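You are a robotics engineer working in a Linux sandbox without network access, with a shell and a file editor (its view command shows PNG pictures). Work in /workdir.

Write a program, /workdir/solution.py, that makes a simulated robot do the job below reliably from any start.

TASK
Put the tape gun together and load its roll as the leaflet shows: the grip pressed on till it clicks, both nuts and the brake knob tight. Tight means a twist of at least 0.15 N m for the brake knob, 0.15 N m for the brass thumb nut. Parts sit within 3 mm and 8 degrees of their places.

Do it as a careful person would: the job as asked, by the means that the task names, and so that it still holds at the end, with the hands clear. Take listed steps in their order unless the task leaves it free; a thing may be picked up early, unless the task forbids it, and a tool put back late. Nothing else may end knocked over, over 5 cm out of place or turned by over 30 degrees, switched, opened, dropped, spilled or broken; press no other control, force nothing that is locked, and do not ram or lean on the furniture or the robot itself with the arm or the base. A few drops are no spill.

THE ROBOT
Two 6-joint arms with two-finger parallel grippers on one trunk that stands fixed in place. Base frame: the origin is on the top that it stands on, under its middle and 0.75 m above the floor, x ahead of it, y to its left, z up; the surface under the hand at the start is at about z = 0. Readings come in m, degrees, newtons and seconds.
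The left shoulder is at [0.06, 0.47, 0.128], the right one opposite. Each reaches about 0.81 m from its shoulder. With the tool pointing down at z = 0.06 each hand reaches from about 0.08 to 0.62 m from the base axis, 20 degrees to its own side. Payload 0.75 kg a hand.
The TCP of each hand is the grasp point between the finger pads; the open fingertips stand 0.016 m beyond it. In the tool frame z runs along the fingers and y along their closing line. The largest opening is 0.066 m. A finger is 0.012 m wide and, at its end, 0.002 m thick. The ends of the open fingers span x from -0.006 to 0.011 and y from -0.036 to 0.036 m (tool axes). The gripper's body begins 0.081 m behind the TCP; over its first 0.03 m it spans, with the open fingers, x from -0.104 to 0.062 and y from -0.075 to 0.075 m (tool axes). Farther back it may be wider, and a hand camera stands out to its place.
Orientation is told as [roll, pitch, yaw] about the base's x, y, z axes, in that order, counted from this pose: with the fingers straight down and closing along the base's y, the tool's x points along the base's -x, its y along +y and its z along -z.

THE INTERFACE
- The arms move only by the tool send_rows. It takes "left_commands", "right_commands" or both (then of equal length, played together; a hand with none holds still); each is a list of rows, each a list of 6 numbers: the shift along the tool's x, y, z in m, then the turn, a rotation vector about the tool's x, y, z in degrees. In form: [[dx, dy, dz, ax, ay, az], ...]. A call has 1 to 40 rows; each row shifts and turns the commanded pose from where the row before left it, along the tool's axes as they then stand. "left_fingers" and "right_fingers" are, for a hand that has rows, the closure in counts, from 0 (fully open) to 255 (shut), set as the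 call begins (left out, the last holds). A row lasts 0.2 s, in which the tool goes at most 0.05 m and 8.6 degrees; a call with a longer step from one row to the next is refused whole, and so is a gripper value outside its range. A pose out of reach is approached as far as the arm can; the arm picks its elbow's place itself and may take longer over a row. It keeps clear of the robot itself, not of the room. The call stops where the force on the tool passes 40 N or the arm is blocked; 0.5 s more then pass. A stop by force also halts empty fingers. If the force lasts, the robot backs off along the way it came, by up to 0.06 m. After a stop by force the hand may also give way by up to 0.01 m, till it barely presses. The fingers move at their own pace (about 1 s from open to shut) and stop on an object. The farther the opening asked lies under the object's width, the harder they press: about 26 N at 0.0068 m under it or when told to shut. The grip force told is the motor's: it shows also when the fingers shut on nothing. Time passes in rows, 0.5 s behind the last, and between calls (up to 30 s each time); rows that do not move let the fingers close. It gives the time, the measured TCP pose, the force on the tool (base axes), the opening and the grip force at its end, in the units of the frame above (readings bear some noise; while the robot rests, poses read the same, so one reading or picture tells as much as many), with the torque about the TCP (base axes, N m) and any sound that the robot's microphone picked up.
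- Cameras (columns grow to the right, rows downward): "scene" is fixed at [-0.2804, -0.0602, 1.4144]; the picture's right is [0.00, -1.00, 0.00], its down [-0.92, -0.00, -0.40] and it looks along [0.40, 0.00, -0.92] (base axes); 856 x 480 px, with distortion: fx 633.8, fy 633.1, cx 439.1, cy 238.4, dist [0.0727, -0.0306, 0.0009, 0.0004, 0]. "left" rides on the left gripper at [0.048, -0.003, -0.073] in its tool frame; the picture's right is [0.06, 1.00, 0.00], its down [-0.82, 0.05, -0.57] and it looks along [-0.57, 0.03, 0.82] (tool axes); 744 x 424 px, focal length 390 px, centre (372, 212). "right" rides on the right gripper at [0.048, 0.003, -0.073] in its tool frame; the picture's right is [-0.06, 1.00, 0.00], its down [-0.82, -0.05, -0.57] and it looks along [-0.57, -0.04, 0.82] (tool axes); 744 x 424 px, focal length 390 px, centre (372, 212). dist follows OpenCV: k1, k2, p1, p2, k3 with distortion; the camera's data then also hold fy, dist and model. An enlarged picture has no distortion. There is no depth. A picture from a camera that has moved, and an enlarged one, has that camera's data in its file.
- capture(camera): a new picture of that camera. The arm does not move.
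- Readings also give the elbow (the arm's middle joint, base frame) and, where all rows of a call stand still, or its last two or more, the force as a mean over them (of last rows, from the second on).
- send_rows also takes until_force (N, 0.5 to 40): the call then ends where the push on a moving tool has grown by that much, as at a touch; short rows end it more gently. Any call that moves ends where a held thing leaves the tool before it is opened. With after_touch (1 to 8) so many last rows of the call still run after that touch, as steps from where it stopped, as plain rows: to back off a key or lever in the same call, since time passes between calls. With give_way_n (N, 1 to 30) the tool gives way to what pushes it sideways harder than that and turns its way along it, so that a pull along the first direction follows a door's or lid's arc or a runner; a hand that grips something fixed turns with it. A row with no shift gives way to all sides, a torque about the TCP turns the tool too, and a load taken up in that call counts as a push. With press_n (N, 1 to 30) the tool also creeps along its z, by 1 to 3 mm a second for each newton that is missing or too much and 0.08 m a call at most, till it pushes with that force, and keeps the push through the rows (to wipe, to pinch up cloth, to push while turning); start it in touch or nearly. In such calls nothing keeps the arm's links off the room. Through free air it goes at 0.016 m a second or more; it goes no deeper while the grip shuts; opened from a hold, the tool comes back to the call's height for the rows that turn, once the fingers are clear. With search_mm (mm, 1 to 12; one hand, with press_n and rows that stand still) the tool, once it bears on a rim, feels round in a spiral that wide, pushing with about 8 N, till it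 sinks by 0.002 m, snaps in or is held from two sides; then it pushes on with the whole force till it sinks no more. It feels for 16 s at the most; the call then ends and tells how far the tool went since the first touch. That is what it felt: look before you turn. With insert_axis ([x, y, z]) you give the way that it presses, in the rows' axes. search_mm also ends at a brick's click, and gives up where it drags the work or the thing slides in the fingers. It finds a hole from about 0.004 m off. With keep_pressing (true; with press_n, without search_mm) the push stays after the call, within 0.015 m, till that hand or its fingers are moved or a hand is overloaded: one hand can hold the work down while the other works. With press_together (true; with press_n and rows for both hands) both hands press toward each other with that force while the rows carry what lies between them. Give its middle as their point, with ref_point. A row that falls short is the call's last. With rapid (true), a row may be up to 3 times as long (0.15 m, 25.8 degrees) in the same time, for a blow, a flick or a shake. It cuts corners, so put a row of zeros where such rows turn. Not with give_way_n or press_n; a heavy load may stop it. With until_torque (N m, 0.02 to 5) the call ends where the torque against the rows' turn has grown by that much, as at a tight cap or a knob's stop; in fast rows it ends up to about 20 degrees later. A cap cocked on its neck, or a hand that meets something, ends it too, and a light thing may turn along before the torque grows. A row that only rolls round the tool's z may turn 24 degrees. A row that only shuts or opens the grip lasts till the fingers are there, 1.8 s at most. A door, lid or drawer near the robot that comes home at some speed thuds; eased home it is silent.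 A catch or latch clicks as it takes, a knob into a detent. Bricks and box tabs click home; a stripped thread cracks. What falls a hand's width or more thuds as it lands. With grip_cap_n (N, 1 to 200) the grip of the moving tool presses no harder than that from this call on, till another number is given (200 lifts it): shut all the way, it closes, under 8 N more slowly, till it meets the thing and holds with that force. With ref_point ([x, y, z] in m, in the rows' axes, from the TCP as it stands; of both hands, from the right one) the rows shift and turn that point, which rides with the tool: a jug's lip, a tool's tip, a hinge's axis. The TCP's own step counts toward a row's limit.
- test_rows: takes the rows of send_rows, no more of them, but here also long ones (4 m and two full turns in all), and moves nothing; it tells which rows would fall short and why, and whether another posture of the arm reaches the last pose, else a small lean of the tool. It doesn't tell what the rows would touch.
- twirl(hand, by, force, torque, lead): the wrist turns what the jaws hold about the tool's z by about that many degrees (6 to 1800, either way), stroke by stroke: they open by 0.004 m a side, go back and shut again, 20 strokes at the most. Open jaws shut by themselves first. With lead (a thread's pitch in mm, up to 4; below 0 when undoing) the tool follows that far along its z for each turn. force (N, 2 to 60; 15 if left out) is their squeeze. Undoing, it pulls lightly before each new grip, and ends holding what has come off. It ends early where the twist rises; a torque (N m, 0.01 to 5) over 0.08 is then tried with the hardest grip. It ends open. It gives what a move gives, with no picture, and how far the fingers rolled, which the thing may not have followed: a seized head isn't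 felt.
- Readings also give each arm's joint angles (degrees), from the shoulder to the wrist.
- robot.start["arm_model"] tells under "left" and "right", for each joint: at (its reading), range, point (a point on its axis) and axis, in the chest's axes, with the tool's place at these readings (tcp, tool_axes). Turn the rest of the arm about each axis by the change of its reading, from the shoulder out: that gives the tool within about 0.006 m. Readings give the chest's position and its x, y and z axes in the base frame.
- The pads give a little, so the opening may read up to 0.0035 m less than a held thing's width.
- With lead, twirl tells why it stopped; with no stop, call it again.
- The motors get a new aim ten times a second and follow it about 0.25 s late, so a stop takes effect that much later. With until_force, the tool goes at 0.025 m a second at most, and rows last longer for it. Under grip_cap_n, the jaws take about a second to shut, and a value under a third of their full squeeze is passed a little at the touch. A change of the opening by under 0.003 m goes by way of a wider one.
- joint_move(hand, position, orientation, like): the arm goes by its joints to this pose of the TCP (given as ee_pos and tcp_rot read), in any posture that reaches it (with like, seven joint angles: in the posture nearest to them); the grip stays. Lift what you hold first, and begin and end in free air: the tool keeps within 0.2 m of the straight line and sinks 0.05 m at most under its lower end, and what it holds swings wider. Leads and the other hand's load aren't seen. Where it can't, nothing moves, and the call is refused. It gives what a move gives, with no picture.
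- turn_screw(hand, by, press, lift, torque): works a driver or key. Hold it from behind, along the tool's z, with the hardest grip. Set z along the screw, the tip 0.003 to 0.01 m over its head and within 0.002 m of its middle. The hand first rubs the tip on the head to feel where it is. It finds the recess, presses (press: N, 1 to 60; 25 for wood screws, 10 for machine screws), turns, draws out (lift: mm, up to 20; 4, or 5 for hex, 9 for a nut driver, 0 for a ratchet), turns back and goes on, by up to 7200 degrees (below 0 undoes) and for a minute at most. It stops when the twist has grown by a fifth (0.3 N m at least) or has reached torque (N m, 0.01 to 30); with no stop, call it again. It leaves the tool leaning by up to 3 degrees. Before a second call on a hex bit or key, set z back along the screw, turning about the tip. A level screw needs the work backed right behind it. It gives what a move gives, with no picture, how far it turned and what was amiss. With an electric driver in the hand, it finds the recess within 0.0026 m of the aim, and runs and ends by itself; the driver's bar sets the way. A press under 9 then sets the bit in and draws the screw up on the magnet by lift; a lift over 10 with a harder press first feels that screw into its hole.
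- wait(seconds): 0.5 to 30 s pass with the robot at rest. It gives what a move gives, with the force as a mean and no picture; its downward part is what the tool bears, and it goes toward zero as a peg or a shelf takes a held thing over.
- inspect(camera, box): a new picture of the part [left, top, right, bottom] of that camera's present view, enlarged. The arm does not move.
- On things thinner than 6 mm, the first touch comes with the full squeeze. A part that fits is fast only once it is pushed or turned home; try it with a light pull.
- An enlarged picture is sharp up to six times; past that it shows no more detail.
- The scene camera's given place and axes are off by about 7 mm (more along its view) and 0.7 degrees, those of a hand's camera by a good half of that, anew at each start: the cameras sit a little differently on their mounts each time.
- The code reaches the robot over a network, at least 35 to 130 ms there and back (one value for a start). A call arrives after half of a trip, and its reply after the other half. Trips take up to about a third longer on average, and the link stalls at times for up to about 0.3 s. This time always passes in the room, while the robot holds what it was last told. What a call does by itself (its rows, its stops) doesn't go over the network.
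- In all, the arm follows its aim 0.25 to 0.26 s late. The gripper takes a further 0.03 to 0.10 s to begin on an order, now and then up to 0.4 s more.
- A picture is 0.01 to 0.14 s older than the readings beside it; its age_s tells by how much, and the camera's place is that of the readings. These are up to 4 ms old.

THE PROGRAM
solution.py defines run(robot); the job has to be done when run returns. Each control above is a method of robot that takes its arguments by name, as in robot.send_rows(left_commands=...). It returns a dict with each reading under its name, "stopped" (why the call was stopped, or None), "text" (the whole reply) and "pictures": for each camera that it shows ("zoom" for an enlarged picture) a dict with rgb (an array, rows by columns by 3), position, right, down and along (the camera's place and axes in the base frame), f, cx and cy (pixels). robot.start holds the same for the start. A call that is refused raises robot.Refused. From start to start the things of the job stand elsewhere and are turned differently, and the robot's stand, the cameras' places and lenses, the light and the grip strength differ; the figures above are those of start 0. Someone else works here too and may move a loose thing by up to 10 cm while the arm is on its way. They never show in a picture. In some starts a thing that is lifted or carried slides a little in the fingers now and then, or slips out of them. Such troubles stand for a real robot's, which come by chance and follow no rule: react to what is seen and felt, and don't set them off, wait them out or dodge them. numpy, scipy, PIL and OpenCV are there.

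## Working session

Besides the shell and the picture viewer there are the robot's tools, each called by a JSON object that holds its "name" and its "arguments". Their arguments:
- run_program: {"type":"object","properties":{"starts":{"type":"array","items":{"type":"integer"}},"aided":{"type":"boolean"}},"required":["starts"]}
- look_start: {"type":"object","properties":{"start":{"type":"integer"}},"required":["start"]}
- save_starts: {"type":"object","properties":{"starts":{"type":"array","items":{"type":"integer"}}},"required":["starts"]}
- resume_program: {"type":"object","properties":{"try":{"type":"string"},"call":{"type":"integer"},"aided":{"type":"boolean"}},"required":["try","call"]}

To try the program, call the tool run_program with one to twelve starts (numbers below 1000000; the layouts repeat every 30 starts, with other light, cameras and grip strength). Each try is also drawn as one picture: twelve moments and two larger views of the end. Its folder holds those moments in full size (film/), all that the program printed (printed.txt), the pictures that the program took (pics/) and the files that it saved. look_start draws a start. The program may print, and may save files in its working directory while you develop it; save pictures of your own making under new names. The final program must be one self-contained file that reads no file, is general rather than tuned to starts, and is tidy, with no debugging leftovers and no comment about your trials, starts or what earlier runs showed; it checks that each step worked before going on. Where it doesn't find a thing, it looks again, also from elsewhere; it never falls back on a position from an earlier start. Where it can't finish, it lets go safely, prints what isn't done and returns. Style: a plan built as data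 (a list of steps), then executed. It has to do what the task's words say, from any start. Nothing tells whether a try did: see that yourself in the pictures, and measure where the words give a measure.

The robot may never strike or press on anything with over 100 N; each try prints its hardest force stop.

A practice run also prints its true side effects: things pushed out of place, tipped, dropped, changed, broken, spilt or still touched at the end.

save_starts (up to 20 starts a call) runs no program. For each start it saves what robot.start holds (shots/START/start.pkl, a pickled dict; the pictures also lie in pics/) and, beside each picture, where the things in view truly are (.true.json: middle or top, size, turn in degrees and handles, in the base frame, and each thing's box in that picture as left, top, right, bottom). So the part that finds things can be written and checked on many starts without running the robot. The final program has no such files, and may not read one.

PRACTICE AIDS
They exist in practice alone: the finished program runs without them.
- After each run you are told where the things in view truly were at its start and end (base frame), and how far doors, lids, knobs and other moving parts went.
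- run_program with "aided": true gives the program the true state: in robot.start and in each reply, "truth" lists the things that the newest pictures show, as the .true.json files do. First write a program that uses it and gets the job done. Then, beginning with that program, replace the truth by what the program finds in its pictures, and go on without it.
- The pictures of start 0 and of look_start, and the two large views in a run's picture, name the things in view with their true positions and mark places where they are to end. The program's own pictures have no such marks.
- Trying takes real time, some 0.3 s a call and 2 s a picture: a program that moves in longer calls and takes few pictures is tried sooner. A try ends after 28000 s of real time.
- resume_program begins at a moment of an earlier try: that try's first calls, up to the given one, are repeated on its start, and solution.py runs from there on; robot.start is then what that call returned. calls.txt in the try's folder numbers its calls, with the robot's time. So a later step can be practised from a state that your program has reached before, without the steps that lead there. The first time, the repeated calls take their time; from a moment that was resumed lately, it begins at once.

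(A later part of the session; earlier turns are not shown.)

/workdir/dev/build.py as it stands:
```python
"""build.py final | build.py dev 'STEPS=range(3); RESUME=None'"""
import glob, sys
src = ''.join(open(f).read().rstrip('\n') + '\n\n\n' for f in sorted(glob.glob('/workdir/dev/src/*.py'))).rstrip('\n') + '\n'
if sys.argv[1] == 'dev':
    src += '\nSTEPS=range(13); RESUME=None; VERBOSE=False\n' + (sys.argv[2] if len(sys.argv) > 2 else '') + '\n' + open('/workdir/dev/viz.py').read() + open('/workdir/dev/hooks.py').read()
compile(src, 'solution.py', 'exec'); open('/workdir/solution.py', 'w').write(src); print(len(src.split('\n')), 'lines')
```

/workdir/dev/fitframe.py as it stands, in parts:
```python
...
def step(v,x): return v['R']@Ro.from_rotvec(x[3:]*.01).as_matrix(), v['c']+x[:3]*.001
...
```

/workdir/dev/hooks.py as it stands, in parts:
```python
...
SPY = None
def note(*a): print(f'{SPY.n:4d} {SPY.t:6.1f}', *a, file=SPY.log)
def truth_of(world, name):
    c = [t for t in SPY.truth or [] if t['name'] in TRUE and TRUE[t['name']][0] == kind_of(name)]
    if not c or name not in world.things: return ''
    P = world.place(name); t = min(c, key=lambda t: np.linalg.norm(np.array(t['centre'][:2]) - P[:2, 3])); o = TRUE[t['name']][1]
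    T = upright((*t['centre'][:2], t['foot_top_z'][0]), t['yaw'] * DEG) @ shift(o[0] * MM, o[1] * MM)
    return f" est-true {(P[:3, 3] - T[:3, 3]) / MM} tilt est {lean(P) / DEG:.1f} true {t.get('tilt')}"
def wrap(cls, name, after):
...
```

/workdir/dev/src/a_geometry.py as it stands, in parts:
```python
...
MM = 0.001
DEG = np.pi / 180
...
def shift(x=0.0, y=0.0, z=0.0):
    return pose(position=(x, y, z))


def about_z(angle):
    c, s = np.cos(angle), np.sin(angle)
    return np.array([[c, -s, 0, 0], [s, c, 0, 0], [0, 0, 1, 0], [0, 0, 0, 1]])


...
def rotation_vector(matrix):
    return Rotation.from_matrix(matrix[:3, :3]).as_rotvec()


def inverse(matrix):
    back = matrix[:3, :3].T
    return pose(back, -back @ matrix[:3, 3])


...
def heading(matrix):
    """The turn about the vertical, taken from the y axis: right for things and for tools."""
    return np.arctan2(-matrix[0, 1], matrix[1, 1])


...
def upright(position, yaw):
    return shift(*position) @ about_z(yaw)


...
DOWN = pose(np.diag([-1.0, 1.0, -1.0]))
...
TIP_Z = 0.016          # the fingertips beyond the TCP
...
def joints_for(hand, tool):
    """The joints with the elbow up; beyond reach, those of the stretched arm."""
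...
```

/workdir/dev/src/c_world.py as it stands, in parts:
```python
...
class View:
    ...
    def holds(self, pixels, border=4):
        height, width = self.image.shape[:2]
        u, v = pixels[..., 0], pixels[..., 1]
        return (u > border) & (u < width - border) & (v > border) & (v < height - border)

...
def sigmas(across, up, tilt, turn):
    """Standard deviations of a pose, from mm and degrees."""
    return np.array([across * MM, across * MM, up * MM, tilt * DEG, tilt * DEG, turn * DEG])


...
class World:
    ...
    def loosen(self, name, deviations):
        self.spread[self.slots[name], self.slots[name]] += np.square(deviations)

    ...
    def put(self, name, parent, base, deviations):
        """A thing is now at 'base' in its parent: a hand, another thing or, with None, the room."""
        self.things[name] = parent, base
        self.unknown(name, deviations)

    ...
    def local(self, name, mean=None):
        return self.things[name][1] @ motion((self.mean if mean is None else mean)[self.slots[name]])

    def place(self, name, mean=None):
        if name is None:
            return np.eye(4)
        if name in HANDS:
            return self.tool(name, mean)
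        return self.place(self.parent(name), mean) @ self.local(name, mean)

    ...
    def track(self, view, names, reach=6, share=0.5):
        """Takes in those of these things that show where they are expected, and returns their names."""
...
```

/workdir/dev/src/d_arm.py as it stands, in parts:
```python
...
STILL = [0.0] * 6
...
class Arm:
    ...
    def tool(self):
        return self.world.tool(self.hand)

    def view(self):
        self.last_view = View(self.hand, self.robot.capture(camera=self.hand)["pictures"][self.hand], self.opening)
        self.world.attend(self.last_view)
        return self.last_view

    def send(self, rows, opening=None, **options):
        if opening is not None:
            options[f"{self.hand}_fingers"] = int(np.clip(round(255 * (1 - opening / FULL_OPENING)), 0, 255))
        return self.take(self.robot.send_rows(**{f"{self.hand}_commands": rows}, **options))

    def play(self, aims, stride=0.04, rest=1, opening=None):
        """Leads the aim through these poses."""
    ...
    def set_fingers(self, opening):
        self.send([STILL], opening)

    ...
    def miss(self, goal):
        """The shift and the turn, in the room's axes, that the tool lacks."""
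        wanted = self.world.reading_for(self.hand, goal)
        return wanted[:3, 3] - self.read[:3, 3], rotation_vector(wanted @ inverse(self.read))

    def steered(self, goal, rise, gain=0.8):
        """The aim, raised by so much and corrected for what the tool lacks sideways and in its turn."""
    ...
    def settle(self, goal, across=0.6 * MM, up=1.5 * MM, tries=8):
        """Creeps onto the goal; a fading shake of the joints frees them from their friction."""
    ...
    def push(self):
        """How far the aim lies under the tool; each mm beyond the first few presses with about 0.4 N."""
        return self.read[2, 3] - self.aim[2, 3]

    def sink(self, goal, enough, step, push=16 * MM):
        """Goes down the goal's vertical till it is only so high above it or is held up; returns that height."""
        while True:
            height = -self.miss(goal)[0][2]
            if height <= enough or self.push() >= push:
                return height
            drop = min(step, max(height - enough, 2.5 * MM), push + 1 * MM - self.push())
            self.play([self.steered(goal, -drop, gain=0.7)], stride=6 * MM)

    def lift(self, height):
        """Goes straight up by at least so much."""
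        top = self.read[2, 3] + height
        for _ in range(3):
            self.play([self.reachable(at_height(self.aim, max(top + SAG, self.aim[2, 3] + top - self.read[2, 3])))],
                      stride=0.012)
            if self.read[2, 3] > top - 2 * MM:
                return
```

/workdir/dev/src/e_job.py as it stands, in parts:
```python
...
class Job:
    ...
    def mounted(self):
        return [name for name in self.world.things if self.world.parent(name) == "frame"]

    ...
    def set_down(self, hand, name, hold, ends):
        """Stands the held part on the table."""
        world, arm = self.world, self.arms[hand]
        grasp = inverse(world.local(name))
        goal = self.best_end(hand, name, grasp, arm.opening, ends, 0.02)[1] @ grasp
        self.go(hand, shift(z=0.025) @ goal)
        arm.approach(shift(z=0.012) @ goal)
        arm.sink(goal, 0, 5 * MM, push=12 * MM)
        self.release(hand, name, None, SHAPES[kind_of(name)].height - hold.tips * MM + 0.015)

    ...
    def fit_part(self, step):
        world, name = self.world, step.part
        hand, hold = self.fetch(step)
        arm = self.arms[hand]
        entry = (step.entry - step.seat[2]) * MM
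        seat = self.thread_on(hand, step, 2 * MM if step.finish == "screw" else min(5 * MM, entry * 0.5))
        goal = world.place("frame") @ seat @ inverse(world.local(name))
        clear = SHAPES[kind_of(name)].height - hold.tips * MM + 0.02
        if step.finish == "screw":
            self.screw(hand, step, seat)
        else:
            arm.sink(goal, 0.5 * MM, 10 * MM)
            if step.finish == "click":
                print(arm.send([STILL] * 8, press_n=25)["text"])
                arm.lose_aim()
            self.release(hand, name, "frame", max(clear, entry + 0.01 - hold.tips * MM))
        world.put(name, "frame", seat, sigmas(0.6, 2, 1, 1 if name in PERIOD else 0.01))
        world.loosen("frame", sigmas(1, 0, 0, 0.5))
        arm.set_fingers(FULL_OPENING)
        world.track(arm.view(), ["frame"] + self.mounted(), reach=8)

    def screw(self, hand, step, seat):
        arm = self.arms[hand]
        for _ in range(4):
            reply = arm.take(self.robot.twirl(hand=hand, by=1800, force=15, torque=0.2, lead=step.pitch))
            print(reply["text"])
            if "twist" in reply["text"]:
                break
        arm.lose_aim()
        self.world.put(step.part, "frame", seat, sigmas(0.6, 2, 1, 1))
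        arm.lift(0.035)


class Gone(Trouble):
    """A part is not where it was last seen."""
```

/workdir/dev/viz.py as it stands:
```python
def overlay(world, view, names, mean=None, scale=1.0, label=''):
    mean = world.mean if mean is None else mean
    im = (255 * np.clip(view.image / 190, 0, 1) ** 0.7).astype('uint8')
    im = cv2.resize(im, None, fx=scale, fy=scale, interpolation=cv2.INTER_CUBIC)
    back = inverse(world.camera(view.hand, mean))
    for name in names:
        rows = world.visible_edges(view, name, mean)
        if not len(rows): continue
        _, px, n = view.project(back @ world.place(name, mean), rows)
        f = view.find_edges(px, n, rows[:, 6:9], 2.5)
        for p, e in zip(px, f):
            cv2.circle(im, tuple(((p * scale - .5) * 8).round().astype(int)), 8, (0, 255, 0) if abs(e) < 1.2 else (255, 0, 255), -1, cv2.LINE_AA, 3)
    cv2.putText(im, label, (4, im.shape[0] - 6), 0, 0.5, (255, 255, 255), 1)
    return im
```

View /workdir/runs/012_start4/film.png

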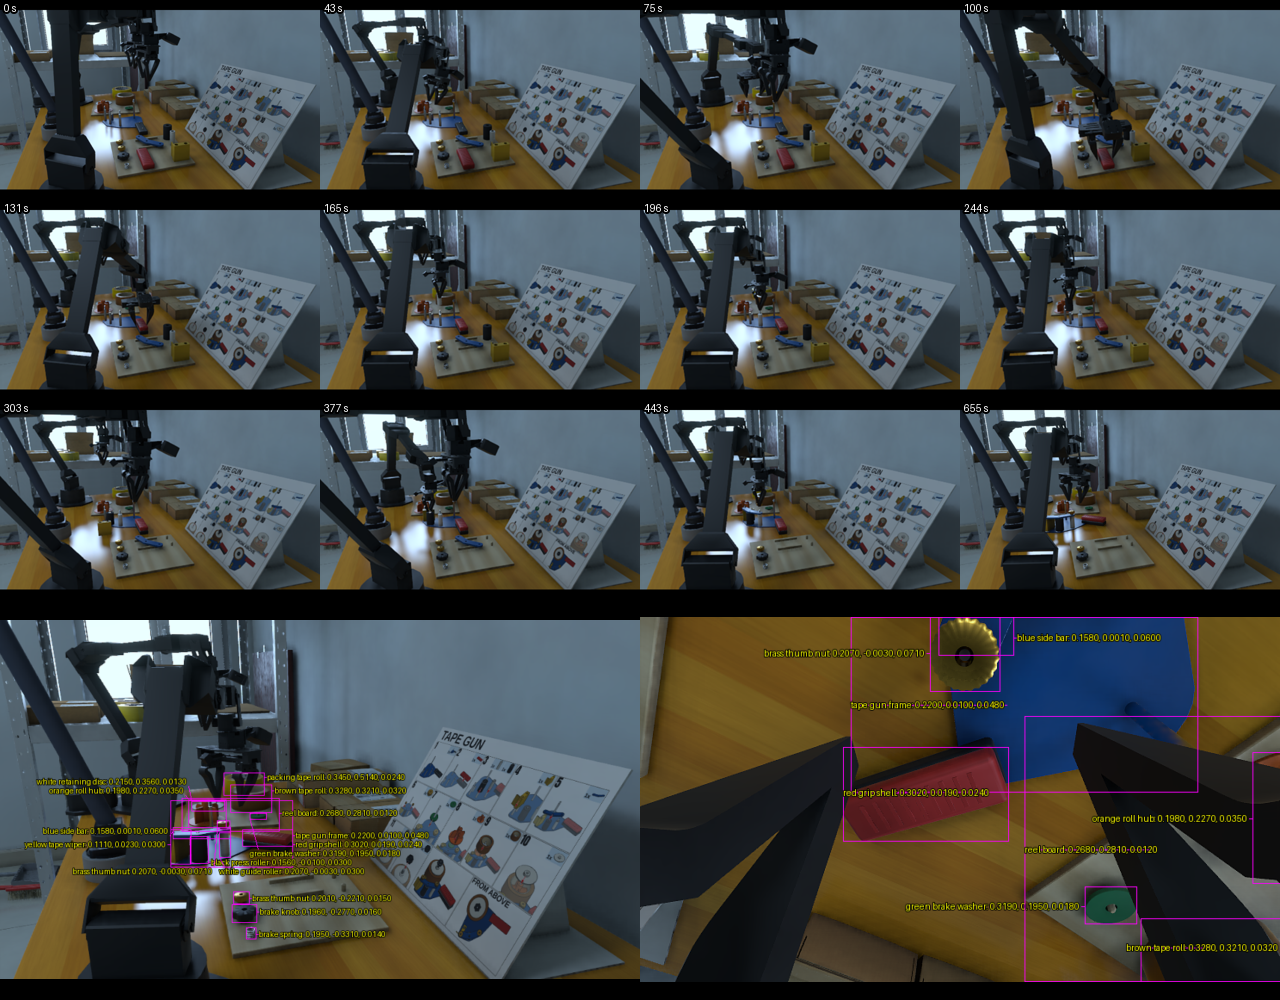

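```bash
cd /workdir; sed -n '/STEP 0/,/STEP 2/p' runs/012_start4/log.txt | cut -c1-170 | sed -n '26,200p' | sed 's/  */ /g; s/\[ /[/g; s/ \]/]/g'; sed -n 1,22p runs/012_start4/printed.txt | grep -v left_
```

```text
 49 108.8 grip in right [2. -0.2 20.2] tiltxy [-1. 0.1] yaw -0.0 est-true [-1.2 -2.3 0.4] tilt est 0.9 true 1
 49 108.8 frame in None [315.4 72.8 0.] tiltxy [-0. 0.] yaw -93.5 est-true [-1.9 -1.3 0.] tilt est 0.0 true 0
 49 108.8 . miss [-6.4 -72.7 -0.5] turn [0.6 -0.6 -0.4] push -3.9 aside [-2. 2.5] w 33.0 F [0.4 0.3 -0.2]
 50 110.7 approach miss [4. -2.4 18.5] turn [2. -1.4 0.] push -22.3 aside [2. 0.2] w 33.0 F [2.6 4.7 0.2]
 50 110.7 . miss [4. -2.3 -55.4] turn [2. -1.4 -0.] push -22.3 aside [2. 0.2] w 33.0 F [2.6 4.7 0.2]
 51 112.0 approach miss [0.5 1.2 -8.7] turn [-0.9 0.6 -0.1] push -13.6 aside [2.5 1.4] w 33.0 F [1.4 2.6 0.1]
 52 112.0 track right {'grip': '0.82/47', 'frame': '0.00/0'} MISSING ['frame']
 52 112.0 grip in right [2.2 -0.1 20.2] tiltxy [-0.8 0.2] yaw 0.0 est-true [-1.7 -2.9 -0.] tilt est 0.9 true 1
 52 112.0 frame in None [315.4 72.8 0.] tiltxy [-0. 0.] yaw -93.5 est-true [-1.9 -1.3 0.] tilt est 0.0 true 0
 52 112.0 . miss [0.5 0.9 -15.8] turn [-0.7 0.5 0.] push -13.6 aside [2.5 1.4] w 33.0 F [1.4 2.6 0.1]
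 53 113.3 approach miss [-1. -0.5 -10.9] turn [-1.2 0.8 -0.1] push -2.7 aside [1.5 0.9] w 33.0 F [0.3 0.2 1.8]
 53 113.3 . miss [-1. -0.5 -11.9] turn [-1.2 0.8 -0.1] push -2.7 aside [1.5 0.9] w 33.0 F [0.3 0.2 1.8]
 54 114.3 . miss [-0.6 1.2 -2.4] turn [-0.1 0.1 0.4] push -5.1 aside [1.1 2.2] w 33.0 F [-1.7 -2.2 -0.4]
 55 116.7 . miss [-0.7 0.9 -0.9] turn [0.1 0.1 0.] push -5.2 aside [0.4 2.9] w 33.0 F [-1. -2.9 0.4]
 56 119.1 settle miss [0.1 -0.2 -0.1] turn [-0. 0.1 0.1] push -5.5 aside [0.6 2.6] w 33.0 F [0. -0.8 1.4]
 56 119.1 . miss [0.1 -0.2 -12.6] turn [-0. 0.1 0.1] push -5.5 aside [0.6 2.6] w 33.0 F [0. -0.8 1.4]
 57 120.0 . miss [-0.5 -1.1 -12.1] turn [-0.3 0.3 0.1] push -3.0 aside [0.1 1.6] w 33.0 F [0.4 0.1 0.2]
 58 121.0 . miss [-0.4 -0.8 -9.4] turn [-0.4 0.3 0.1] push -2.7 aside [-0.2 1.1] w 33.0 F [0. -0.5 1.1]
 59 122.0 . miss [0.3 0.2 -5.3] turn [-0. 0.1 0.1] push -3.8 aside [0.2 1.6] w 33.0 F [-0.2 -0.5 0.8]
 60 123.0 sink miss [0.4 0.1 -3.] turn [0.1 -0. 0.1] push -3.6 aside [0.5 1.7] w 33.0 F [-0.7 -0.5 0.7]
 60 123.0 . miss [0.4 0.1 -3.] turn [0.1 -0. 0.1] push -3.6 aside [0.5 1.7] w 33.0 F [-0.7 -0.5 0.7]
 61 124.0 . miss [-0. -0.1 -1.7] turn [0.1 -0. 0.1] push -2.4 aside [0.3 1.6] w 33.0 F [-0.3 -0.2 1.4]
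 62 125.0 ! send_rows None ['heard: snap']
 62 125.0 . miss [0.2 -0.2 -0.9] turn [-0. 0.1 0.] push -0.7 aside [0.5 1.4] w 33.0 F [-0.6 -2. 4.]
 63 126.0 sink miss [-0. -0.5 -0.2] turn [-0. -0. -0.2] push 1.1 aside [0.4 1.] w 33.0 F [-1.9 -2.4 14.8]
 66 131.2 fingers 43.0 -> 43.2 0.2
 68 134.2 lift 32 z 67.3 push -40.1
 69 135.3 fingers 66.0 -> 65.9 0.1
 70 135.3 track right {'frame': '0.00/0', 'grip': '1.00/62'} MISSING ['frame']
 70 135.3 frame in None [316.1 74.7 0.] tiltxy [-0. 0.] yaw -93.0 est-true [-1.9 -3.4 0.] tilt est 0.0 true 0
 70 135.3 grip in frame [134.9 5.2 16.1] tiltxy [1.3 0.] yaw -0.2 est-true [-1.8 -2.3 0.1] tilt est 1.3 true 0
 70 135.3 STEP 1 guide roller
 72 139.2 travel right [375. -246.2 115.7] yaw -90 floor 87 miss [3.3 1.8 18.4]
 73 139.2 find right guide roller True 0.97/74 [374.4 -244.2 7.] est-true [-2.6 -1.2 -1.] tilt est 0.1 true 0
 73 139.2 . miss [2.7 0.9 -10.4] turn [1.5 -2.1 0.] push -18.4 aside [3.3 1.8] w 65.9 F [0. 0.6 -2.3]
 74 140.4 approach miss [-1.4 -1.5 -4.9] turn [-0.1 0.3 -0.1] push -13.4 aside [1.9 0.3] w 65.9 F [2.4 2.6 -0.6]
 75 140.4 track right {'guide roller': '0.98/74', 'right': '0.99/79'} 
 75 140.4 guide roller in None [374.5 -244.3 6.9] tiltxy [-0.1 -0.1] yaw 90.0 est-true [-2.5 -1.3 -1.1] tilt est 0.1 true 0
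 76 141.8 fingers 30.0 -> 30.1 0.1
 76 141.8 . miss [-1.4 -1.2 -11.] turn [-0.3 0.2 -0.2] push -13.4 aside [1.7 0.8] w 30.1 F [2.2 2.4 -0.4]
 77 142.8 approach miss [-0.5 -0.3 -4.3] turn [-0.6 0.7 -0.2] push -9.1 aside [1.2 0.5] w 30.1 F [2.6 1.7 1.]
 77 142.8 . miss [-0.5 -0.3 -30.4] turn [-0.6 0.7 -0.2] push -9.1 aside [1.2 0.5] w 30.1 F [2.6 1.7 1.]
 78 144.0 . miss [-0.1 0. -27.] turn [-0.8 1. -0.2] push -4.5 aside [1.3 0.6] w 30.1 F [0.1 0.8 0.6]
 79 145.2 . miss [-0.3 -0.1 -23.] turn [-0.7 0.8 -0.2] push -0.5 aside [1. 0.5] w 30.1 F [0.4 1.4 2.3]
 80 146.3 . miss [-0.2 0.9 -14.] turn [0.1 0.1 -0.2] push -1.5 aside [0.9 1.5] w 30.1 F [-0.4 -0.1 2.]
 81 147.5 . miss [-1.3 0. -6.7] turn [0. 0.2 -0.2] push -0.8 aside [-0.4 1.2] w 30.1 F [0.9 -0.6 0.2]
 82 148.5 sink miss [-0.4 -0.1 -4.6] turn [0. 0.2 -0.1] push -0.4 aside [-0.4 1.1] w 30.1 F [1. -0.1 2.]
 83 148.5 track right {'guide roller': '0.93/70'} 
 83 148.5 guide roller in None [374.5 -244.2 7.2] tiltxy [-0. -0.1] yaw 90.0 est-true [-2.5 -1.2 -0.8] tilt est 0.1 true 0
 83 148.5 . miss [-0.4 -0. -4.2] turn [0. 0.2 -0.1] push -0.4 aside [-0.4 1.1] w 30.1 F [1. -0.1 2.]
 84 149.7 . miss [-0.1 -0.1 -1.8] turn [0. 0.2 -0.2] push -0.2 aside [-0.4 1.] w 30.1 F [0.2 -0.1 1.8]
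 85 152.0 . miss [0.8 -0.2 1.6] turn [-0.1 0.2 -0.1] push -2.5 aside [0.4 0.8] w 30.1 F [-0.3 -0.3 0.9]
 86 154.4 . miss [1.4 0.4 1.7] turn [0.1 -0. -0.1] push -3.6 aside [1.6 1.2] w 30.1 F [-1.6 0. 0.5]
 87 156.8 settle miss [0.5 -0. 0.7] turn [0.1 0.1 -0.1] push -3.6 aside [1.9 1.1] w 30.1 F [-0.9 0. 0.2]
 88 157.8 fingers 0.0 -> 16.6 33.5
 89 159.4 lift 25 z 84.9 push -18.0
 90 159.4 track right {'guide roller': '0.96/49'} 
 90 159.4 guide roller in right [3.5 -0.3 47.2] tiltxy [-0.7 0.3] yaw -179.9 est-true [-2.8 -1.8 -1.1] tilt est 1.9 true 2
 91 164.9 travel right [243.2 3.5 151.7] yaw -3 floor 131 miss [-0.8 2.4 7.1]
 92 164.9 track right {'guide roller': '0.97/50', 'frame': '0.95/53', 'grip': '1.00/13'} MISSING ['grip']
 92 164.9 guide roller in right [3.7 -0.2 47.1] tiltxy [-0.8 0.4] yaw -179.9 est-true [-1.7 -1.6 -0.5] tilt est 1.3 true 1
 92 164.9 frame in None [316.5 76.1 0.] tiltxy [-0. 0.] yaw -93.0 est-true [-1.4 -2. 0.] tilt est 0.0 true 0
 92 164.9 . miss [-0.1 3.6 -11.1] turn [1.1 -0.6 0.5] push -7.1 aside [-0.8 2.4] w 16.6 F [-1.9 -4.9 -1.]
 93 166.2 approach miss [-0.6 -1.8 0.6] turn [-0.2 0.2 -0.2] push -7.8 aside [-1.4 0.6] w 16.6 F [0.5 1.5 1.2]
 94 166.2 track right {'guide roller': '0.99/52', 'frame': '0.99/56', 'grip': '1.00/18'} 
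 94 166.2 guide roller in right [3.8 -0.3 47.] tiltxy [-0.8 0.4] yaw -179.9 est-true [-1.5 -1. -0.3] tilt est 0.4 true 1
 94 166.2 frame in None [316.5 76.3 0.] tiltxy [-0. 0.] yaw -92.9 est-true [-1.5 -1.8 0.] tilt est 0.0 true 0
 94 166.2 . miss [-0.6 -1.6 -6.6] turn [-0.2 0.2 -0.2] push -7.8 aside [-1.4 0.6] w 16.6 F [0.5 1.5 1.2]
 95 167.5 approach miss [0.5 0.7 3.2] turn [0.2 0.1 -0.2] push -11.0 aside [-0.9 1.3] w 16.6 F [1.1 2.2 0.9]
 95 167.5 . miss [0.5 0.7 2.2] turn [0.2 0.1 -0.2] push -11.0 aside [-0.9 1.3] w 16.6 F [1.1 2.2 0.9]
 96 168.5 . miss [0.5 0.6 2.2] turn [0.2 0.1 -0.2] push -12.4 aside [-0.5 1.8] w 16.6 F [-0.6 -2.5 -1.6]
 97 170.8 . miss [0.7 0.1 -1.4] turn [0.2 0.1 -0.4] push -10.1 aside [0.1 1.7] w 16.6 F [-0.3 -3.2 -1.7]
 98 173.2 . miss [-0. -1.1 -2.] turn [-0.1 0.1 -0.2] push -8.7 aside [-0. 0.6] w 16.6 F [-1.4 -2.7 -0.6]
 99 175.6 . miss [0.2 -1.2 -0.4] turn [-0.1 0.1 -0.2] push -9.1 aside [0.2 -0.3] w 16.6 F [0.8 1.1 0.6]
 100 178.0 settle miss [-0.3 0. 1.5] turn [0.1 0.1 -0.2] push -10.8 aside [-0.2 -0.1] w 16.6 F [-0.1 -1.4 -0.4]
 100 178.0 . miss [-0.3 0.1 -73.2] turn [0.1 0.1 -0.2] push -10.8 aside [-0.2 -0.1] w 16.6 F [-0.1 -1.4 -0.4]
 101 179.0 . miss [-0.2 -0. -72.6] turn [0.1 0.1 -0.2] push -8.4 aside [-0.3 -0.1] w 16.6 F [1.3 1. 1.2]
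 102 180.0 . miss [-0.2 -0. -70.2] turn [0.1 0.1 -0.2] push -7.8 aside [-0.4 -0.1] w 16.6 F [1.3 2.2 1.4]
 103 181.0 . miss [-0.1 -0. -67.2] turn [-0. 0.2 -0.2] push -7.8 aside [-0.4 -0.1] w 16.6 F [0.6 0.6 1.1]
 104 181.9 sink miss [0.1 0.9 -63.6] turn [0.1 0.1 -0.2] push -8.9 aside [-0.2 0.8] w 16.6 F [0.7 1.7 1.]
 104 181.9 . miss [0.1 0.9 -63.6] turn [0.1 0.1 -0.2] push -8.9 aside [-0.2 0.8] w 16.6 F [0.7 1.7 1.]
 105 183.1 . miss [0. -0.4 -58.5] turn [-0.4 0.3 -0.2] push -4.0 aside [-0.2 0.1] w 16.6 F [-0.1 0.4 0.6]
 106 184.3 . miss [0. -0.1 -48.7] turn [-0.4 0.3 -0.3] push -3.8 aside [-0.2 0.1] w 16.6 F [-0.2 0.4 1.9]
 107 185.5 . miss [-0.1 -0.2 -38.6] turn [0.1 0.1 0.1] push -3.9 aside [-0.3 -0.1] w 16.6 F [-0.2 0. 0.9]
 108 186.7 . miss [-0.2 -0.5 -29.5] turn [-0. 0.1 0.1] push -3.0 aside [-0.4 -0.5] w 16.6 F [-0.5 0.5 1.2]
 109 187.9 . miss [0. 0.3 -19.3] turn [0.1 0.1 0.1] push -3.2 aside [-0.3 -0.1] w 16.6 F [0.2 0.8 0.9]
 110 189.1 . miss [0.1 0.5 -9.4] turn [0.1 0.1 0.1] push -3.1 aside [-0.2 0.3] w 16.6 F [0.1 0.8 1.4]
 111 190.2 . miss [0. 0.6 -0.7] turn [-0. 0.1 0.1] push -2.9 aside [-0.2 0.8] w 16.6 F [0.4 -0.1 1.5]
 112 191.2 sink miss [-0.2 0.5 0.5] turn [-0. 0.1 0.1] push -1.6 aside [-0.3 1.1] w 16.6 F [0. -0.2 9.5]
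 114 194.5 fingers 26.6 -> 26.9 0.0
 116 197.4 lift 49 z 99.5 push -27.2
 117 198.8 fingers 66.0 -> 65.9 0.1
 118 198.8 track right {'frame': '0.98/60', 'grip': '1.00/58', 'guide roller': '1.00/71'} 
 118 198.8 frame in None [316. 76.4 0.] tiltxy [-0. 0.] yaw -92.8 est-true [-1.9 -0.6 0.] tilt est 0.0 true 0
 118 198.8 grip in frame [135. 5.1 16.1] tiltxy [0.2 -0.1] yaw -0.0 est-true [-0.5 -0.6 0.1] tilt est 0.2 true 0
 118 198.8 STEP 2 press roller
time: 128.2
right_ee_pos: [0.3149, -0.0607, 0.0353]
right_tcp_rot: [0.8, 0.5, -93.6]
right_ft_force: [-4.4, -6.5, 27.2]
right_mean force: [-3.3, -5.48, 23.05]
right_wrist_torque: [-0.16, 0.36, 0.07]
right_gripper_width: 0.033
right_finger_force: 33.2
right_joint angles: [58.3, 30.8, 0.0, 82.9, -0.5, 65.5, 152.0]
right_elbow: [0.1678, -0.296, 0.3549]
right joints allow a turn about the tool's z of: [20.0, -320.0]
chest position: [0.0001, 0.0, 0.1279]
chest axes: [[1.0, 0.0, 0.0003], [0.0, 1.0, -0.0001], [-0.0003, 0.0001, 1.0]]
```

```bash
cd /workdir; sed -n '/STEP 5/,$p' runs/012_start4/log.txt | cut -c1-170 | sed 's/  */ /g; s/\[ /[/g; s/ \]/]/g' | tail -22; sed -n '28,200p' runs/012_start4/printed.txt | grep -E 'time|right_ee|right_tcp|rolled|strokes|stopped|right_mean|right_wrist|width|heard|twist' | grep -v left_ | tr '\n' ' ' | sed 's/time/\ntime/g'; tail -8 runs/012_start4/calls.txt; ls runs/012_start4/film; grep -E 'sink|heard' runs/012_start4/log.txt | cut -c1-150| sed 's/  */ /g; s/\[ /[/g; s/ \]/]/g' | tail -22
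```

```text
 302 441.7 first nut in right [0.5 -0. 18.5] tiltxy [-0.1 0.1] yaw 0.1 est-true [-1.8 -0.2 0.6] tilt est 1.0 true 1
 302 441.7 frame in None [316.7 78.6 0.] tiltxy [-0. 0.] yaw -94.2 est-true [-2.8 -0.4 0.] tilt est 0.0 true 0
 302 441.7 . miss [-1.9 3.2 -9.2] turn [1. 0. 0.6] push -8.9 aside [-1.8 3.] w 22.4 F [-1.5 -4.4 -1.2]
 303 443.4 approach miss [-1.5 -1.9 -3.7] turn [-0.5 0.2 -0.1] push -5.2 aside [-3.3 1.1] w 22.4 F [0.5 0.6 1.3]
 304 443.4 track right {'first nut': '0.88/42', 'frame': '1.00/37', 'grip': '1.00/14', 'guide roller': '1.00/5', 'press roller': '1.00/2', 'wiper': '1.00/43', 'side ba
 304 443.4 first nut in right [0.5 -0. 18.4] tiltxy [0.2 0.1] yaw 0.1 est-true [-2.2 -0.8 1.] tilt est 0.7 true 1
 304 443.4 frame in None [316.7 78.6 0.] tiltxy [-0. 0.] yaw -94.2 est-true [-2.8 -0.4 0.] tilt est 0.0 true 0
 304 443.4 . miss [-1.3 -1.9 -10.7] turn [-0.5 0.5 -0.] push -5.2 aside [-3.3 1.1] w 22.4 F [0.5 0.6 1.3]
 305 445.0 approach miss [-0.1 -0.2 0.2] turn [0. 0.3 -0.1] push -5.4 aside [-3.4 0.9] w 22.4 F [0. 0.3 1.]
 305 445.0 settle miss [-0.1 -0.2 -0.8] turn [0. 0.3 -0.1] push -5.4 aside [-3.4 0.9] w 22.4 F [0. 0.3 1.]
 305 445.0 . miss [-0.1 -0.2 -16.3] turn [0. 0.3 -0.1] push -5.4 aside [-3.4 0.9] w 22.4 F [0. 0.3 1.]
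 306 446.0 . miss [0.9 -0.6 -13.2] turn [-0.1 0. -0.] push -5.5 aside [-2.5 0.3] w 22.4 F [-0.2 1.2 0.5]
 307 446.9 . miss [1.3 0.3 -9.7] turn [-0. -0.1 -0.] push -6.0 aside [-1.5 0.8] w 22.4 F [0.9 1.6 1.3]
 308 447.9 sink miss [1. 0.4 -7.] turn [0.2 -0.2 -0.] push -6.2 aside [-0.9 1.1] w 22.4 F [-1.1 -0.3 3.7]
 312 651.8 ! twirl the grip shut on nothing []
 313 653.6 lift 35 z 121.6 push -16.7
 314 655.2 fingers 66.0 -> 65.9 0.0
 315 655.2 track right {'frame': '0.01/1', 'grip': '0.00/0', 'guide roller': '0.53/9', 'press roller': '0.00/0', 'wiper': '0.00/0', 'side bar': '0.01/1', 'first nut': 
 315 655.2 frame in None [316.7 78.6 0.] tiltxy [-0. 0.] yaw -94.2 est-true [122.6 -21.8 0.] tilt est 0.0 true 0
 315 655.2 grip in frame [135. 5. 16.1] tiltxy [0.1 0.1] yaw -0.2 est-true [9.9 -75.4 0.2] tilt est 0.1 true 0
 315 655.2 CAL left [1.3, -0.32, 0.37, -2.4, 1.26, -2.08, 0.01] [0.81, 0.36, -1.81, -0.08, 0.02, 0.09]
 315 655.2 CAL right [0.15, -0.54, 0.56, -0.05, -0.15, -0.13, 0.19] [0.24, 1.11, -1.72, -0.05, -0.55, -0.1]

time: 508.8 right_ee_pos: [0.2321, 0.0091, 0.0846] right_tcp_rot: [-0.4, -1.3, -81.1] right_mean force: [-1.38, -3.41, -1.05] right_wrist_torque: [0.08, -0.03, 0.01] right_gripper_width: 0.0355 fingers rolled: 500.0 strokes: 8 
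time: 578.6 right_ee_pos: [0.2315, 0.0087, 0.0905] right_tcp_rot: [-0.7, -1.7, -87.2] right_mean force: [1.24, 2.86, -0.05] right_wrist_torque: [-0.01, 0.02, 0.03] right_gripper_width: 0.0557 fingers rolled: 900.0 strokes: 6 
time: 648.5 right_ee_pos: [0.2242, 0.0113, 0.0781] right_tcp_rot: [-1.4, 1.4, 33.7] right_mean force: [-0.83, -2.39, -0.58] right_wrist_torque: [-0.05, 0.01, 0.02] right_gripper_width: 0.056 fingers rolled: 592.0 strokes: 6 
time: 651.8 right_ee_pos: [0.2258, 0.0117, 0.0793] right_tcp_rot: [-1.5, 1.1, 33.3] right_mean force: [-0.4, -3.68, -0.25] right_wrist_torque: [0.03, 0.0, -0.01] right_gripper_width: 0.0 fingers rolled: 0.0 strokes: 0 stopped: the grip shut on nothing 308 447.9 s send_rows
309 508.8 s twirl
310 578.6 s twirl
311 648.5 s twirl
312 651.8 s twirl
313 653.6 s send_rows
314 655.2 s send_rows
315 655.2 s capture
00_0s.png
01_43s.png
02_75s.png
03_100s.png
04_131s.png
05_165s.png
06_196s.png
07_244s.png
08_303s.png
09_377s.png
10_443s.png
11_655s.png
 42 100.1 sink miss [0.3 -0.3 -2.5] turn [0.2 -0.1 -0.] push 0.5 aside [-0.1 0.4] w 46.1 F [0.2 -0.6 1.3]
 60 123.0 sink miss [0.4 0.1 -3.] turn [0.1 -0. 0.1] push -3.6 aside [0.5 1.7] w 33.0 F [-0.7 -0.5 0.7]
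 62 125.0 ! send_rows None ['heard: snap']
 63 126.0 sink miss [-0. -0.5 -0.2] turn [-0. -0. -0.2] push 1.1 aside [0.4 1.] w 33.0 F [-1.9 -2.4 14.8]
 82 148.5 sink miss [-0.4 -0.1 -4.6] turn [0. 0.2 -0.1] push -0.4 aside [-0.4 1.1] w 30.1 F [1. -0.1 2.]
 104 181.9 sink miss [0.1 0.9 -63.6] turn [0.1 0.1 -0.2] push -8.9 aside [-0.2 0.8] w 16.6 F [0.7 1.7 1.]
 112 191.2 sink miss [-0.2 0.5 0.5] turn [-0. 0.1 0.1] push -1.6 aside [-0.3 1.1] w 16.6 F [0. -0.2 9.5]
 130 214.6 sink miss [0.1 -0.1 -1.5] turn [0.1 -0. 0.1] push -4.1 aside [0.1 1.8] w 43.8 F [-0.6 -0.6 0.3]
 151 247.4 sink miss [0. -0.5 -55.] turn [-0. -0.1 -0.3] push -19.8 aside [-0.1 0.3] w 30.7 F [1.5 4. 0.6]
 159 256.6 sink miss [-0.1 0.7 0.7] turn [0.1 -0. -0.2] push -4.1 aside [-1.7 1.9] w 30.7 F [-1.1 -4.9 3.6]
 175 276.1 sink miss [1.1 -0.5 -1.1] turn [-0.2 -0.4 0.3] push -3.5 aside [0.3 0.1] w 28.8 F [-0.9 -1. 1.3]
 192 295.8 sink miss [0.2 -1.2 -1.] turn [-0.8 0.2 -0.3] push 13.0 aside [-1.1 -4.9] w 15.7 F [-2.6 -3.7 19.]
 206 315.5 sink miss [0.5 -0.4 -2.4] turn [-0. -0.1 0.] push -3.7 aside [0.1 0.5] w 28.2 F [0. -0.2 0.8]
 237 365.4 sink miss [0.3 -0.8 -64.7] turn [0.1 0.2 -0.1] push -1.4 aside [1.1 -0.] w 15.7 F [0.1 0.1 1.2]
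 251 380.4 sink miss [-0.2 1.2 -0.5] turn [0.5 0.3 -0.] push 16.9 aside [0.7 5.2] w 15.7 F [-3.1 5.8 23.5]
 264 398.4 sink miss [-0. -0.8 -4.8] turn [-0.1 -0.1 -0.] push -1.8 aside [-0.8 -0.9] w 35.8 F [0.7 1.3 1.8]
 279 415.3 sink miss [0.7 -0.4 -12.2] turn [-0.2 -0. -0.1] push -5.9 aside [-1.4 0.3] w 24.3 F [0.8 0.3 0.5]
 281 417.4 sink miss [0.5 0.6 0.1] turn [0.1 0. -0.1] push -5.5 aside [-0.5 1.1] w 24.3 F [-1.6 -2.6 1.6]
 295 434.3 sink miss [-0.2 0.3 -2.9] turn [-0.1 -0. -0.1] push -1.2 aside [-2.1 0.1] w 35.8 F [0.8 0.5 1.8]
 308 447.9 sink miss [1. 0.4 -7.] turn [0.2 -0.2 -0.] push -6.2 aside [-0.9 1.1] w 22.4 F [-1.1 -0.3 3.7]
```

```bash
cd /workdir; python3 - <<'E'
s=open('dev/src/d_arm.py').read()
a=s.index('    def sink('); b=s.index('    def lift(')
s=s[:a]+'''    def bearing(self):
        """Whether something holds the tool up."""
        return self.reply[f"{self.hand}_ft_force"][2] > 6 or self.push() > 14 * MM

    def sink(self, goal, enough, step):
        """Goes down the goal's vertical till it is only so high above it or is held up; returns that height."""
        while True:
            height = -self.miss(goal)[0][2]
            if height <= enough or self.bearing():
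                return height
            self.play([self.steered(goal, -min(step, max(height - enough, 2 * MM)), gain=0.7)], stride=6 * MM)

    def wrist(self):
        return joints_for(self.hand, self.aim)[5]

    def roll(self, angle, stride=23 * DEG, opening=None, **options):
        """Turns the tool about its own axis."""
        count = int(abs(angle) / stride) + 1
        self.send([[0, 0, 0, 0, 0, angle / count / DEG]] * count + [STILL] * 2, opening, **options)
        self.aim = self.aim @ about_z(angle)

'''+s[b:]
open('dev/src/d_arm.py','w').write(s)
s=open('dev/src/e_job.py').read()
s=s.replace("arm.sink(goal, 0, 5 * MM, push=12 * MM)","arm.sink(goal, 0, 4 * MM)")
s=s.replace('''                print(arm.send([STILL] * 8, press_n=25)["text"])
''','''                arm.send([STILL] * 8, press_n=20)
''')
a=s.index('    def screw('); b=s.index('class Gone')
s=s[:a]+'''    def screw(self, hand, step, seat):
        world, arm, name, hold = self.world, self.arms[hand], step.part, step.holds[0]
        height = arm.sink(world.place("frame") @ seat @ inverse(world.local(name)), 0, 2 * MM)
        world.put(name, "frame", shift(z=height) @ seat, sigmas(0.3, 1, 0.5, 0.01))
        for stroke in range(14):
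            arm.play([shift(z=max(0, arm.push() + 2 * MM)) @ arm.aim]) if stroke == 0 else None
            angle = 150 * DEG - arm.wrist()
            pieces = 1 if height > 1.2 * MM else int(angle / (15 * DEG))
            for _ in range(pieces):
                arm.roll(angle / pieces)
                twist = -arm.reply[f"{hand}_wrist_torque"][2]
                note("   roll", round(arm.wrist() / DEG), "lag %.1f" % (rotation_vector(inverse(arm.read) @ arm.aim)[2] / DEG), "twist", twist,
                     arm.reply[f"{hand}_ft_force"], (arm.tool()[:3, 3] - world.place(name)[:3, 3]) / MM, arm.opening)
                if abs(twist) > 0.3:
                    break
            height -= angle / (2 * np.pi) * step.pitch * MM
            arm.set_fingers(hold.width * MM + 9 * MM)
            world.loosen(name, sigmas(0.1, 1, 0.2, 0))
            world.loosen("frame", sigmas(1, 0, 0, 2))
            world.track(arm.view(), [name, "frame"] + [other for other in self.mounted() if other != name], reach=10)
            note("height est", height / MM, "seen", world.local(name)[2, 3] / MM - step.seat[2])
            height = world.local(name)[2, 3] - seat[2, 3]
            if pieces > 1 and height < 0.2 * MM:
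                break
            arm.roll(-150 * DEG - arm.wrist())
            goal = upright(world.place(name)[:3, 3], heading(arm.tool())) @ shift(z=hold.tips * MM + TIP_Z) @ DOWN
            arm.settle(goal, across=0.8 * MM, up=1.2 * MM)
            arm.set_fingers(0)
        arm.lift(0.035)


'''+s[b:]
open('dev/src/e_job.py','w').write(s)
s=open('dev/hooks.py').read()
s=s.replace("true {t.get('tilt')}\"","true {t.get('tilt')} yaw {t['yaw']}\"")
s=s.replace("def note(*a): print(f'{SPY.n:4d} {SPY.t:6.1f}', *a, file=SPY.log)","""import re
def note(*a): print(re.sub(r'(?<=\\S)  +', ' ', ' '.join(map(str, [SPY.n, '%.0fs' % SPY.t, *a]))).replace('[ ', '[').replace(' ]', ']').replace("'", ''), file=SPY.log)""")
open('dev/hooks.py','w').write(s)
E
python3 dev/build.py dev 'STEPS=[5]; VERBOSE=False; RESUME="/workdir/runs/012_start4/state_5.pkl"'
```

```text
1374 lines
```

{"name": "resume_program", "arguments": {"try": "012_start4", "call": 286, "aided": true}}

```text
start 4: the program ran to its end; ended at 739 s after 197 calls; force stops 0; side effects: none; picture: runs/013_start4/film.png
truly, at the start (base frame, m): tape gun frame middle [0.258, 0.001, 0.048], turned -94.0 degrees; green brake washer middle [0.319, 0.195, 0.018], turned -100.0 degrees; orange roll hub middle [0.198, 0.227, 0.035], turned -100.0 degrees; brown tape roll middle [0.328, 0.321, 0.032], turned -100.0 degrees; white retaining disc middle [0.215, 0.356, 0.013], turned -100.0 degrees; brake spring middle [0.199, -0.329, 0.014], turned -93.0 degrees; black press roller middle [0.379, -0.188, 0.034], turned -93.0 degrees; white guide roller middle [0.377, -0.243, 0.034], turned -93.0 degrees; yellow tape wiper middle [0.364, -0.332, 0.034], turned -93.0 degrees; blue side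 bar middle [0.304, -0.204, 0.019], turned -93.0 degrees; brake knob middle [0.2, -0.276, 0.016], turned -93.0 degrees; brass thumb nut middle [0.207, -0.169, 0.015], turned -93.0 degrees; brass thumb nut middle [0.205, -0.219, 0.015], turned -93.0 degrees; red grip shell middle [0.259, -0.309, 0.016], turned -93.0 degrees; roller board middle [0.288, -0.258, 0.011], turned -93.0 degrees; reel board middle [0.268, 0.281, 0.012], turned -100.0 degrees
truly, at the end (base frame, m): tape gun frame middle [0.255, 0.001, 0.048], turned -83.0 degrees; green brake washer middle [0.319, 0.195, 0.018], turned -100.0 degrees; orange roll hub middle [0.198, 0.227, 0.035], turned -100.0 degrees; brown tape roll middle [0.328, 0.321, 0.032], turned -100.0 degrees; white retaining disc middle [0.215, 0.356, 0.013], turned -100.0 degrees; brake spring middle [0.195, -0.331, 0.014], turned -93.0 degrees; black press roller middle [0.195, 0.03, 0.03], turned 6.0 degrees; white guide roller middle [0.237, 0.001, 0.03], turned 7.0 degrees; yellow tape wiper middle [0.185, 0.085, 0.03], turned -82.0 degrees; blue side bar middle [0.205, 0.037, 0.06], turned -82.0 degrees; brake knob middle [0.196, -0.277, 0.016], turned -93.0 degrees; brass thumb nut middle [0.237, 0.0, 0.069], turned -94.0 degrees; brass thumb nut middle [0.201, -0.221, 0.015], turned -93.0 degrees; red grip shell middle [0.321, -0.049, 0.024], turned -83.0 degrees; reel board middle [0.268, 0.281, 0.012], turned -100.0 degrees; packing tape roll middle [0.345, 0.514, 0.024], turned -97.0 degrees
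truly, parts that move: gashed adapter box lid turns from 0 (shut) to 170 (open) degrees: -0 at the start, -0 to -0 on the way, -0 at the end
5 first nut call 483 t 739 off [ 0.  0. -0.] tilt 0.0
```

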